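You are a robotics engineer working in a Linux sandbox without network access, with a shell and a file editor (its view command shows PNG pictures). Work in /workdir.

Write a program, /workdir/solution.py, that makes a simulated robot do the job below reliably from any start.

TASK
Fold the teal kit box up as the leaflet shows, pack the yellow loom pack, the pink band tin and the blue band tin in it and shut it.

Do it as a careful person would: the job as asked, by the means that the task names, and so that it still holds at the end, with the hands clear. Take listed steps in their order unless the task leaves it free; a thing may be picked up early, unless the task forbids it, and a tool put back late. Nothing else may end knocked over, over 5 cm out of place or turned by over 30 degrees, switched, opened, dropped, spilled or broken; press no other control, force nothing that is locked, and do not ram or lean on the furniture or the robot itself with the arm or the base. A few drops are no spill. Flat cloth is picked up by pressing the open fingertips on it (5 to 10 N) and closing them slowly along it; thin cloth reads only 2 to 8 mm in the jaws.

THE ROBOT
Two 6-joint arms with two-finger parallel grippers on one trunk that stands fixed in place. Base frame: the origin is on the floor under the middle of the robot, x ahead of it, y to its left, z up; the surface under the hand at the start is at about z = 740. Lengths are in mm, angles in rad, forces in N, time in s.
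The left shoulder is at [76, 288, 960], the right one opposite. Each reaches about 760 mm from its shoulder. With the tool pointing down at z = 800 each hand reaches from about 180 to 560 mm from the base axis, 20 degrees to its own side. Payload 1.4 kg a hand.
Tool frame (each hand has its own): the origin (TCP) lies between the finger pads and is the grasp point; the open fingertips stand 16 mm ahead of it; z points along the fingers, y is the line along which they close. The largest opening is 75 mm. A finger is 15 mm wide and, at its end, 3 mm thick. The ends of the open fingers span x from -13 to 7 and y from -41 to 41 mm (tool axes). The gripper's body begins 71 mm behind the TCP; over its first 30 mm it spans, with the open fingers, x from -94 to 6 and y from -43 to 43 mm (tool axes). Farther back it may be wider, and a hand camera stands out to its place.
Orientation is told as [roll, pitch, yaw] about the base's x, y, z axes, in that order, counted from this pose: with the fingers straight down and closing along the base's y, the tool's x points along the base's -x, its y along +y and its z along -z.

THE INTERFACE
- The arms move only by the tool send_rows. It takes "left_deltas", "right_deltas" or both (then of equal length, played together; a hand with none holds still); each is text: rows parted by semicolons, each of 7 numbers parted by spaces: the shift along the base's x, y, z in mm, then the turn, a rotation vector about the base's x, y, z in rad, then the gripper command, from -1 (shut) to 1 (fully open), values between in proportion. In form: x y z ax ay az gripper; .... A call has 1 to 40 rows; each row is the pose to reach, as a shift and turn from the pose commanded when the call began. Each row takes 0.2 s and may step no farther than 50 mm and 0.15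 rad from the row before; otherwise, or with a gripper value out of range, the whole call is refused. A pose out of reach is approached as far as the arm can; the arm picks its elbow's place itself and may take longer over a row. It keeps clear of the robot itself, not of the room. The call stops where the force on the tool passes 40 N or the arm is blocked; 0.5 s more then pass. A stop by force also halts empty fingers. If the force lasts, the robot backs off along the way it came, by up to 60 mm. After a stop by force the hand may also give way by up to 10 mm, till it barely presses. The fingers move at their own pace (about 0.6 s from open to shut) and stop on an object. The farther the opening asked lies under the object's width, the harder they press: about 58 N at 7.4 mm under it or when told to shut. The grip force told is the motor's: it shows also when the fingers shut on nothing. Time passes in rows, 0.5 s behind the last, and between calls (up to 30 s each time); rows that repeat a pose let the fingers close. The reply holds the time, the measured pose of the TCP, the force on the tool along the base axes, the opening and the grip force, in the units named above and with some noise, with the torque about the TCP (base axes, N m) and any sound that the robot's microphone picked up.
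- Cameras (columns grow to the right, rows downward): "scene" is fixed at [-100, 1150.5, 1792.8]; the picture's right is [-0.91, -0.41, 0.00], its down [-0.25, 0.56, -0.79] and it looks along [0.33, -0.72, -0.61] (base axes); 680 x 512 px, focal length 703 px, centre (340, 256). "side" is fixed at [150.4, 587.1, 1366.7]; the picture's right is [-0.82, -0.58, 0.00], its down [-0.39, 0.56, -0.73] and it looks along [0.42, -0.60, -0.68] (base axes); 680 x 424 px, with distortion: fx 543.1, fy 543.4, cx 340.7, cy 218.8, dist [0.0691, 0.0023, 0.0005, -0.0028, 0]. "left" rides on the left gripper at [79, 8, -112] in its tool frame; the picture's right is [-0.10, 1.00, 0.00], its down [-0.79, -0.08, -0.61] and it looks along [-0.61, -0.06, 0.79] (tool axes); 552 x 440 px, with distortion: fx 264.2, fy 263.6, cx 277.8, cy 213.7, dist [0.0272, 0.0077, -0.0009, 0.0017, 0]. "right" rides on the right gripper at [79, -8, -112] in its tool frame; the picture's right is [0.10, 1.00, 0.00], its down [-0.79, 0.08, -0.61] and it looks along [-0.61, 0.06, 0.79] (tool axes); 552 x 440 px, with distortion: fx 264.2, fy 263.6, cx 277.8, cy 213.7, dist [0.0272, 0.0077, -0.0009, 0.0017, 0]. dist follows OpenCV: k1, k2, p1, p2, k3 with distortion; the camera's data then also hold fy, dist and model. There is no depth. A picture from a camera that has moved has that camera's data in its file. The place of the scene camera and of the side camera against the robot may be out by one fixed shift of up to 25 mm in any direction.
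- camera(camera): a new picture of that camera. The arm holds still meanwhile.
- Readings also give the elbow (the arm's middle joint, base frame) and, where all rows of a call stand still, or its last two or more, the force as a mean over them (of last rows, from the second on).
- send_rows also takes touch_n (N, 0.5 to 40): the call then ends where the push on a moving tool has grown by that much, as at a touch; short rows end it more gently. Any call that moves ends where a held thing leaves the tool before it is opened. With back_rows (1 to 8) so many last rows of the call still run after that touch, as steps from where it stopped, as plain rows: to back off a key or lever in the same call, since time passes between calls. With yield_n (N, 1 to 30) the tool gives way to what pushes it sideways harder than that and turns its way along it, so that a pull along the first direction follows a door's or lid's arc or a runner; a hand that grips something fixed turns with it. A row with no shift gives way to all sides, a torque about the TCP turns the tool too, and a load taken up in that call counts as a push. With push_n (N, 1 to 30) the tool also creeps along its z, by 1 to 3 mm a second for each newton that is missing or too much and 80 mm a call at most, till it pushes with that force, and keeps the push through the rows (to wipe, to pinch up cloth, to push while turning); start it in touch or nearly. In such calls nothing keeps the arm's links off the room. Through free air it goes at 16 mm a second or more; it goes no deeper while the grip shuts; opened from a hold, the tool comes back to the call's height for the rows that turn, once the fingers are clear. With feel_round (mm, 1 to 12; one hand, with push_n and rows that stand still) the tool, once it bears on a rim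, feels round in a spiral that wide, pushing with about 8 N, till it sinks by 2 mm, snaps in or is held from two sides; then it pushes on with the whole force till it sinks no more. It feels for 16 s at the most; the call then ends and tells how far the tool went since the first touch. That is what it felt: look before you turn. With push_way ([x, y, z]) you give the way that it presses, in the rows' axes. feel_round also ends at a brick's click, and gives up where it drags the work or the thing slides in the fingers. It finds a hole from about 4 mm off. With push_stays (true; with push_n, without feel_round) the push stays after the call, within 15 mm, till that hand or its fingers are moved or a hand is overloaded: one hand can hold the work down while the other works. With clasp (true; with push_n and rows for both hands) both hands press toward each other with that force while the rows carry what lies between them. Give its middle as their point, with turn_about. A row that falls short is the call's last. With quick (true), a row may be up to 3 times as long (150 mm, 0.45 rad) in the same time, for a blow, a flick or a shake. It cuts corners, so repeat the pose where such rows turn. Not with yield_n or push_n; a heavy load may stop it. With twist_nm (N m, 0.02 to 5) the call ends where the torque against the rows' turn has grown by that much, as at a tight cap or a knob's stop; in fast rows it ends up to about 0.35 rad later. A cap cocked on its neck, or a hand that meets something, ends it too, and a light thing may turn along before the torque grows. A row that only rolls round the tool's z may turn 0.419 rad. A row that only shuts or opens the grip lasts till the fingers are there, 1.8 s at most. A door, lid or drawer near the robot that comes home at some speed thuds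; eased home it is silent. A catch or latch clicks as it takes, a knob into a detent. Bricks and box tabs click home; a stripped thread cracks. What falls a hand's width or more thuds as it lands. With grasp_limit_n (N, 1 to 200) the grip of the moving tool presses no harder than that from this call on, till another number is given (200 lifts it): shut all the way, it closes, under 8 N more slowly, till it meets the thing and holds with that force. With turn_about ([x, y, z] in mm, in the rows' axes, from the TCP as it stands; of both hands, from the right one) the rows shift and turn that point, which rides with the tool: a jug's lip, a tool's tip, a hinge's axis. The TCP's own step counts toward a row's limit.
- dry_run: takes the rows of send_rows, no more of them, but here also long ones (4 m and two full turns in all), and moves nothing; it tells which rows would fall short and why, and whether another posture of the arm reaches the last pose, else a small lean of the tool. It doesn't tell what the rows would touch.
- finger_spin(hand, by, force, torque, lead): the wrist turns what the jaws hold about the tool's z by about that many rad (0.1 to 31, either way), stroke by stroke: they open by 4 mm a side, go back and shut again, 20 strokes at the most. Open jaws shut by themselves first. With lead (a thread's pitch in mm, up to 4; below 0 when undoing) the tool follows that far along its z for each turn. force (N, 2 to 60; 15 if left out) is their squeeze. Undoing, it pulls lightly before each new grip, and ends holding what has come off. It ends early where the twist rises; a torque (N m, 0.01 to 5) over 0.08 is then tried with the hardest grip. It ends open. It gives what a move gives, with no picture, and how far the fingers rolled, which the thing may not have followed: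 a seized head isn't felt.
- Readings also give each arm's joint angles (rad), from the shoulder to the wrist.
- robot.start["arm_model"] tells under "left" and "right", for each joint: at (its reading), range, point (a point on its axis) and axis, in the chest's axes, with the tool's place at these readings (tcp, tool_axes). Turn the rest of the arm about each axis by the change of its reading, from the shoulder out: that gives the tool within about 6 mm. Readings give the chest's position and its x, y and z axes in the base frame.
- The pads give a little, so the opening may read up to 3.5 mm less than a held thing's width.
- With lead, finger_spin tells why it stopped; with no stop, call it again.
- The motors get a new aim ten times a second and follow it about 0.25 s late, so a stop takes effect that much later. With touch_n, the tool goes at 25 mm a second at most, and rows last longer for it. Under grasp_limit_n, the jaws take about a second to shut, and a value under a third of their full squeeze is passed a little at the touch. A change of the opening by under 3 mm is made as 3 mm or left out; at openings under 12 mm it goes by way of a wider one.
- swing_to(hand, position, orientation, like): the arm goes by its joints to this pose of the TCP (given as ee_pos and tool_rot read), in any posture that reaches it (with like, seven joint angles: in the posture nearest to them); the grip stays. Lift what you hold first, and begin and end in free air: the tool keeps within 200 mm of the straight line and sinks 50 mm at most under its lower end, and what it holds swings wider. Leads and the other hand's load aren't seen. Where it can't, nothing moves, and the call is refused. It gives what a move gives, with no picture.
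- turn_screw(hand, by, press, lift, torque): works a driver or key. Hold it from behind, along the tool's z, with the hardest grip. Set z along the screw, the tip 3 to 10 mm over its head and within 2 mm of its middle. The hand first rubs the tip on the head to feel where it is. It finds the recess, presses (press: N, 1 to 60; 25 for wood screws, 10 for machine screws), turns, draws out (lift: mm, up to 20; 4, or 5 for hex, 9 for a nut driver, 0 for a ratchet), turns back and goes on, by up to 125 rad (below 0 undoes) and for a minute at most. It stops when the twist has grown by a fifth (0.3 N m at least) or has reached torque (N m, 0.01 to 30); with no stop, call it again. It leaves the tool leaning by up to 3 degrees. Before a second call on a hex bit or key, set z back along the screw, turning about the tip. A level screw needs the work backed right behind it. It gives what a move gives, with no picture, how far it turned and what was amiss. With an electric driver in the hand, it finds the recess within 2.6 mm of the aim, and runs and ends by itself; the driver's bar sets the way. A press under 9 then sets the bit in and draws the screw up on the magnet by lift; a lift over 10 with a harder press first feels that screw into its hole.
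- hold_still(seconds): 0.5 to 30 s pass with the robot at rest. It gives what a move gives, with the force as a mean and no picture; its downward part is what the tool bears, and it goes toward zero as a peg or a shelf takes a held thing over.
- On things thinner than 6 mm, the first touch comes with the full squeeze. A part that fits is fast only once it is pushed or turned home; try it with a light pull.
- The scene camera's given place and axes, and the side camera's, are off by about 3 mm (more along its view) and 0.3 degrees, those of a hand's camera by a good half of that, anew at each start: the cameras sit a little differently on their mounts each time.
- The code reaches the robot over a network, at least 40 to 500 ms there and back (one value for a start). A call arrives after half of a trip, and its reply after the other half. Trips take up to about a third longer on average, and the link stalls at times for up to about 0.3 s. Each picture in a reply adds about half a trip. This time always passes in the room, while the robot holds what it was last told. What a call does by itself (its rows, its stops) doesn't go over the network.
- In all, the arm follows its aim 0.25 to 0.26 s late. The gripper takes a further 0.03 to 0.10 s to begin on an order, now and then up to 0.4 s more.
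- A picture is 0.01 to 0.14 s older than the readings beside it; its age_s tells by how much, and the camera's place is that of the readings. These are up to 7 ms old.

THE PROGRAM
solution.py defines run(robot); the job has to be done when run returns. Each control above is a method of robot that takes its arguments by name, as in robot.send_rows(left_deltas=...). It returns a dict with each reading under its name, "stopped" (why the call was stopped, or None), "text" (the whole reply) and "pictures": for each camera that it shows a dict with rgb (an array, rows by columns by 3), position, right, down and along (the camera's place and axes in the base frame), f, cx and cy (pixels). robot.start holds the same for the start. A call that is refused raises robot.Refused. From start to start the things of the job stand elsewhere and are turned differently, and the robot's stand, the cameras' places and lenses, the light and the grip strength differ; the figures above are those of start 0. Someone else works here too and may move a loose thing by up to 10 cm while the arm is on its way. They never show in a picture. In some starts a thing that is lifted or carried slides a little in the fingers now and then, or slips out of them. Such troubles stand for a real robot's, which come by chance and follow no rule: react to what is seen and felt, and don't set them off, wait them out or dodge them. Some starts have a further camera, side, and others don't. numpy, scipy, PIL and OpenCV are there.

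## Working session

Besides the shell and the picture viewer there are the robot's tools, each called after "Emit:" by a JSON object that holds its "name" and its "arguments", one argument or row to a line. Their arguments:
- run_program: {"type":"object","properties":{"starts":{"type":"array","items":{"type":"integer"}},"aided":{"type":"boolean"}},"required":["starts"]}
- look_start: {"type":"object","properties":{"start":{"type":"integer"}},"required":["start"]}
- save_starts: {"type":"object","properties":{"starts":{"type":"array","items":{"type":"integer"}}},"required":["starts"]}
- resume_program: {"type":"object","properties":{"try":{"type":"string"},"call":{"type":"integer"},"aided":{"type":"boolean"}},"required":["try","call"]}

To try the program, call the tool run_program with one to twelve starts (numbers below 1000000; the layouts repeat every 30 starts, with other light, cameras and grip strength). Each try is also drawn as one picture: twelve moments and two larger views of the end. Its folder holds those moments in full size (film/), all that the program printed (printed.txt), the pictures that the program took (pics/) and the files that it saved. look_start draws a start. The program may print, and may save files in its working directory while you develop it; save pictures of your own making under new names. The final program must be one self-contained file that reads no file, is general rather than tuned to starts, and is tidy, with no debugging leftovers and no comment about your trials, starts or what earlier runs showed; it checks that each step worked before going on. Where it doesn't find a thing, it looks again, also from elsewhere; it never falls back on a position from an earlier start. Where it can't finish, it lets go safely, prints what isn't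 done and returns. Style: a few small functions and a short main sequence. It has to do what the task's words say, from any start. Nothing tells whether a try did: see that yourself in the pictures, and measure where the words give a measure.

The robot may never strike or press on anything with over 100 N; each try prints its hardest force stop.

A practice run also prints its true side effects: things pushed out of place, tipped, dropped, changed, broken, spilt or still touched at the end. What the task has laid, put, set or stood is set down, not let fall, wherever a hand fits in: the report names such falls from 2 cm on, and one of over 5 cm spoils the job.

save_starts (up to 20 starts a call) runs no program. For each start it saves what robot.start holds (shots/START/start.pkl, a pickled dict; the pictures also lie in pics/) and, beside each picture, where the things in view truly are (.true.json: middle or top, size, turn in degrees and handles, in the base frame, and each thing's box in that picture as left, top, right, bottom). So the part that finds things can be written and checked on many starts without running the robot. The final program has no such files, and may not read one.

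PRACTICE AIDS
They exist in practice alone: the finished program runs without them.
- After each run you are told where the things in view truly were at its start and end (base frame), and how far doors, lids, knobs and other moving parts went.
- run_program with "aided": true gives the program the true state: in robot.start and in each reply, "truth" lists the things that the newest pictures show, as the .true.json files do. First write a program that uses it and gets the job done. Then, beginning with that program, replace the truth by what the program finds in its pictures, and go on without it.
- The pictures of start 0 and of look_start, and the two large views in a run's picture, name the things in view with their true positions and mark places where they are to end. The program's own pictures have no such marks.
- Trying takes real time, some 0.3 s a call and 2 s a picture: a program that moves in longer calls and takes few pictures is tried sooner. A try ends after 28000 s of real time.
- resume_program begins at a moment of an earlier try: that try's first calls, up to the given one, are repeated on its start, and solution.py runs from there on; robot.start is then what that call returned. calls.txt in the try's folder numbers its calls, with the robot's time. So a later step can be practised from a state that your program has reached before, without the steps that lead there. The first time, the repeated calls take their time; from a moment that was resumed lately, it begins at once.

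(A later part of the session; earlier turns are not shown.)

View /tmp/end.png

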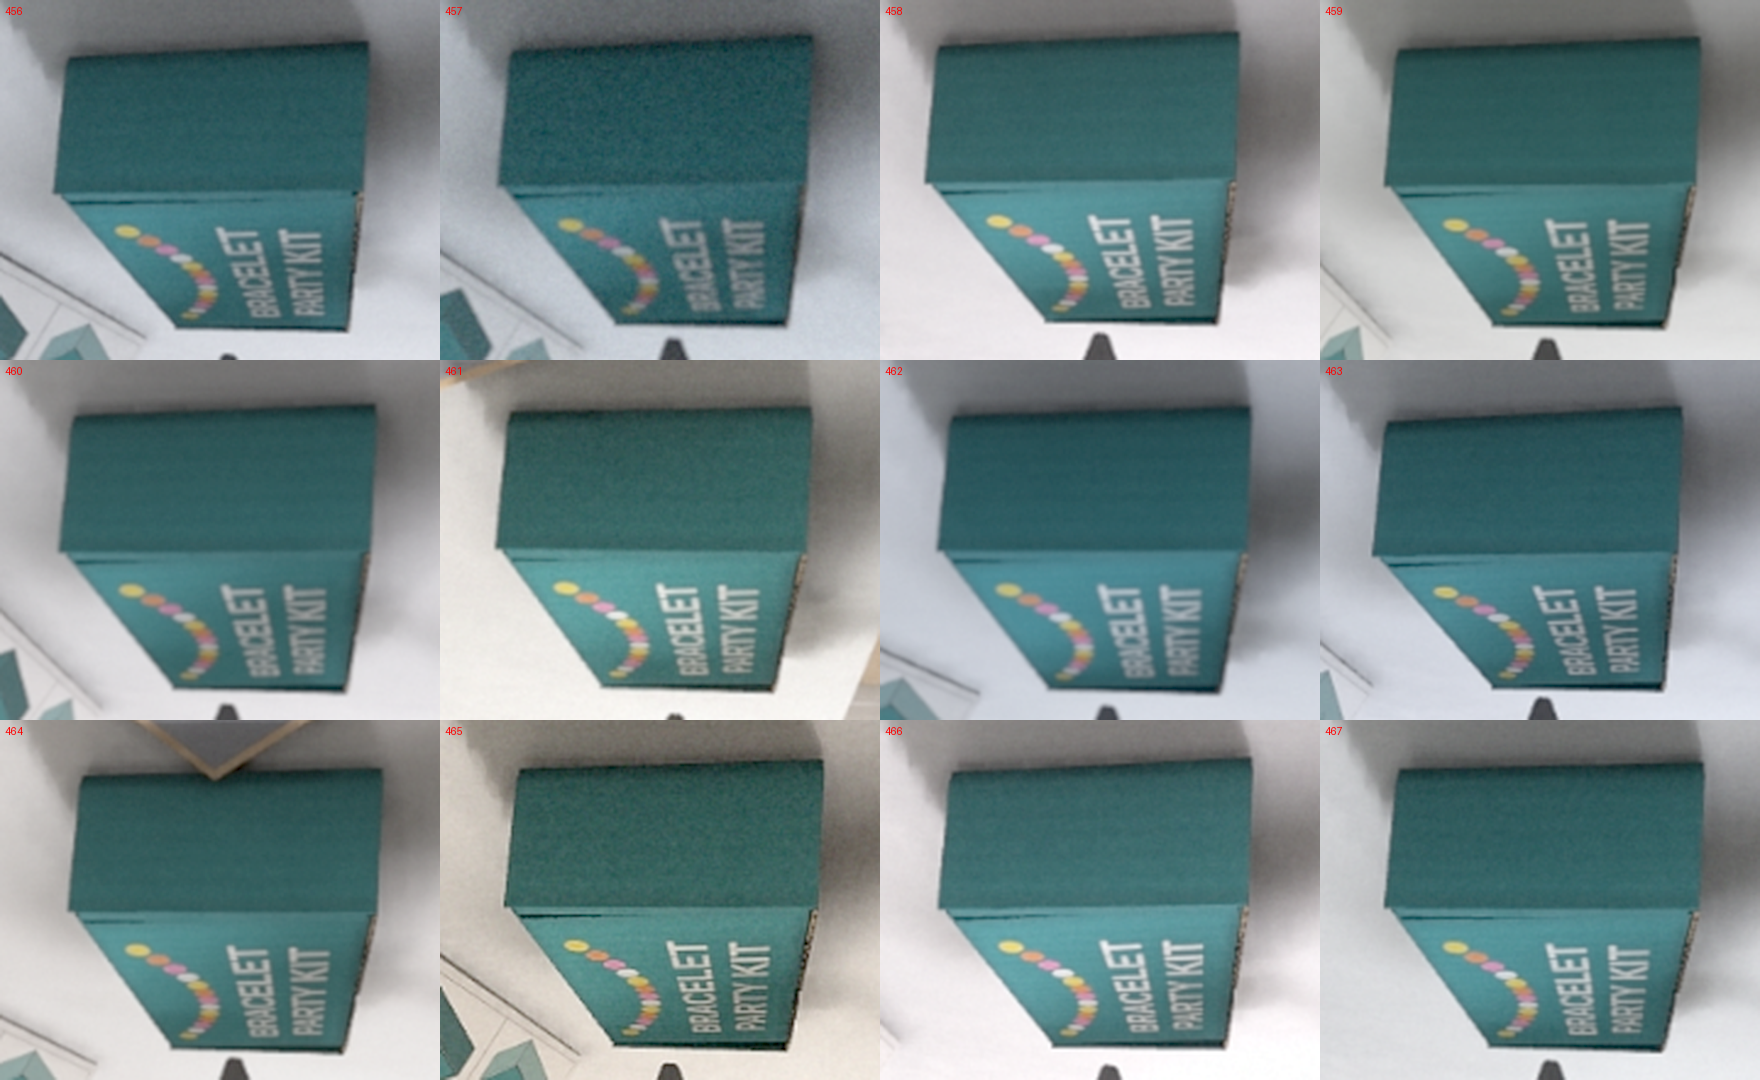

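View /tmp/m456.png

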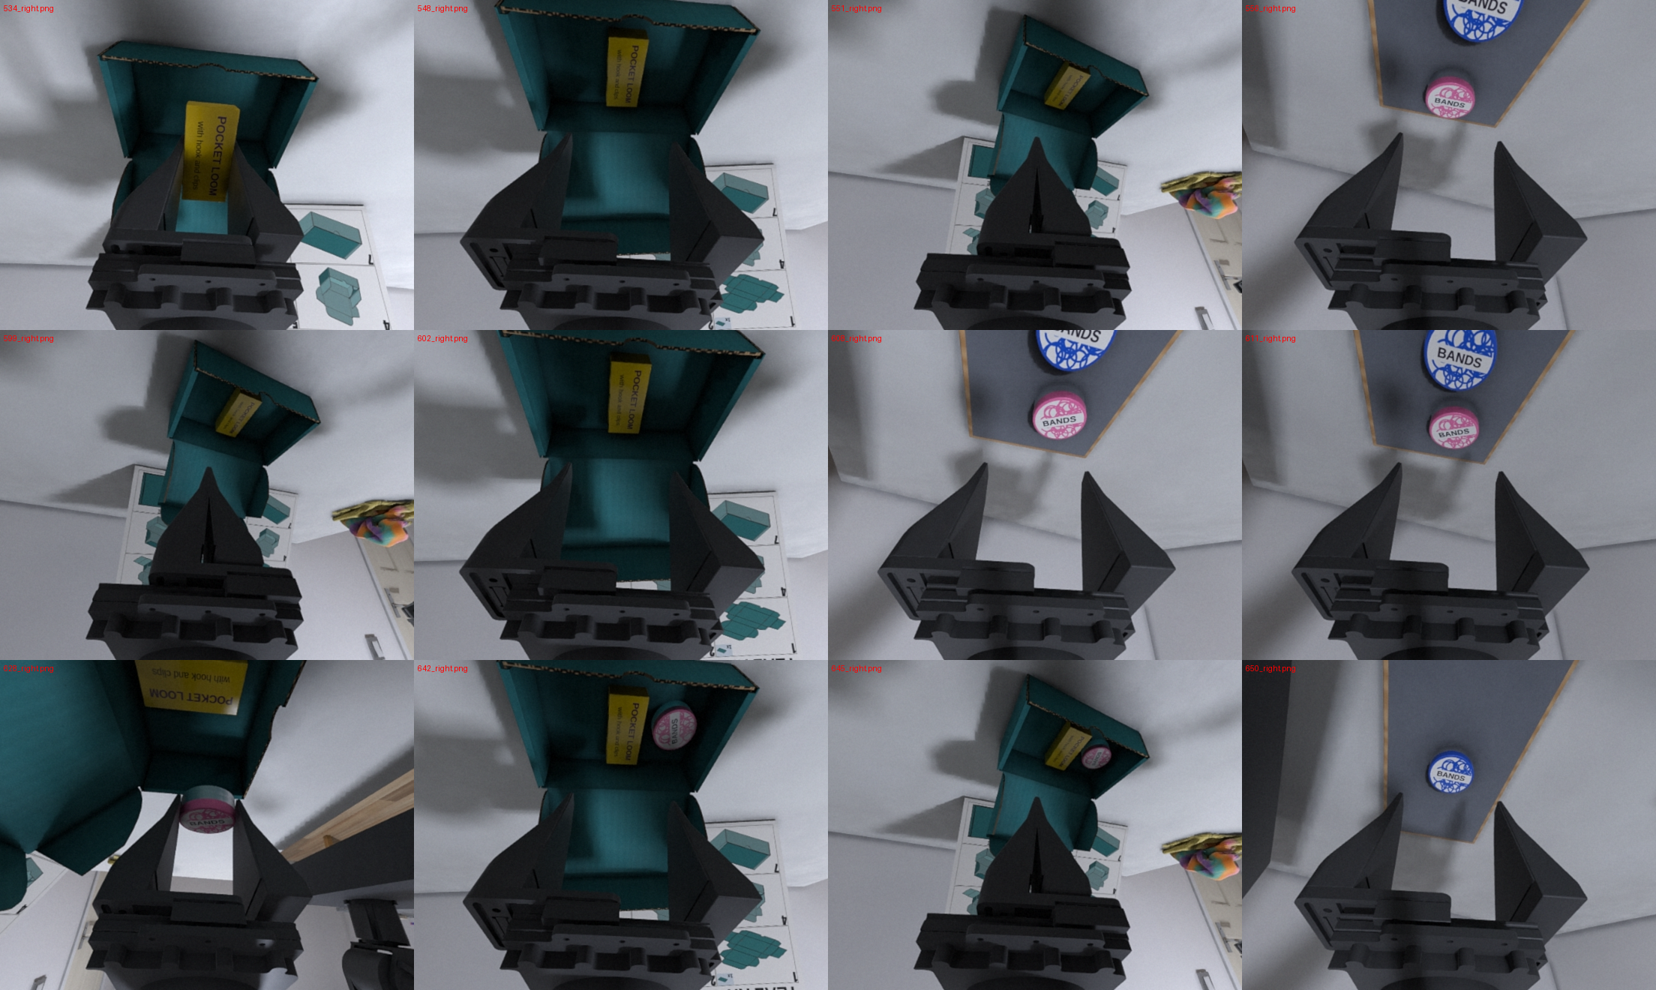

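```bash
cd /workdir; cmp solution.py bak/solution_187.py && cmp solution.py runs/187_start467/solution.py && echo "same as tested"; python3 -c "import solution; print(callable(solution.run))"; grep -nE "DEBUG|truth|open\(|pickle|imread|imwrite|sys\.|/workdir|start [0-9]|trial" solution.py; grep -nE "^(import|from) " solution.py; grep -n "print(" solution.py
```

```text
same as tested
True
8:import re
10:import cv2
11:import numpy as np
12:from numpy.linalg import inv, norm
13:from scipy.ndimage import map_coordinates
14:from scipy.optimize import least_squares
15:from scipy.spatial.transform import Rotation
1530:            print(f"Trying to {title}: {trouble}")
1540:            print(f"The hands may not be clear: {trouble}")
1547:            print("Not done:", "; ".join(title for title, *_ in STEPS[number:]))
```

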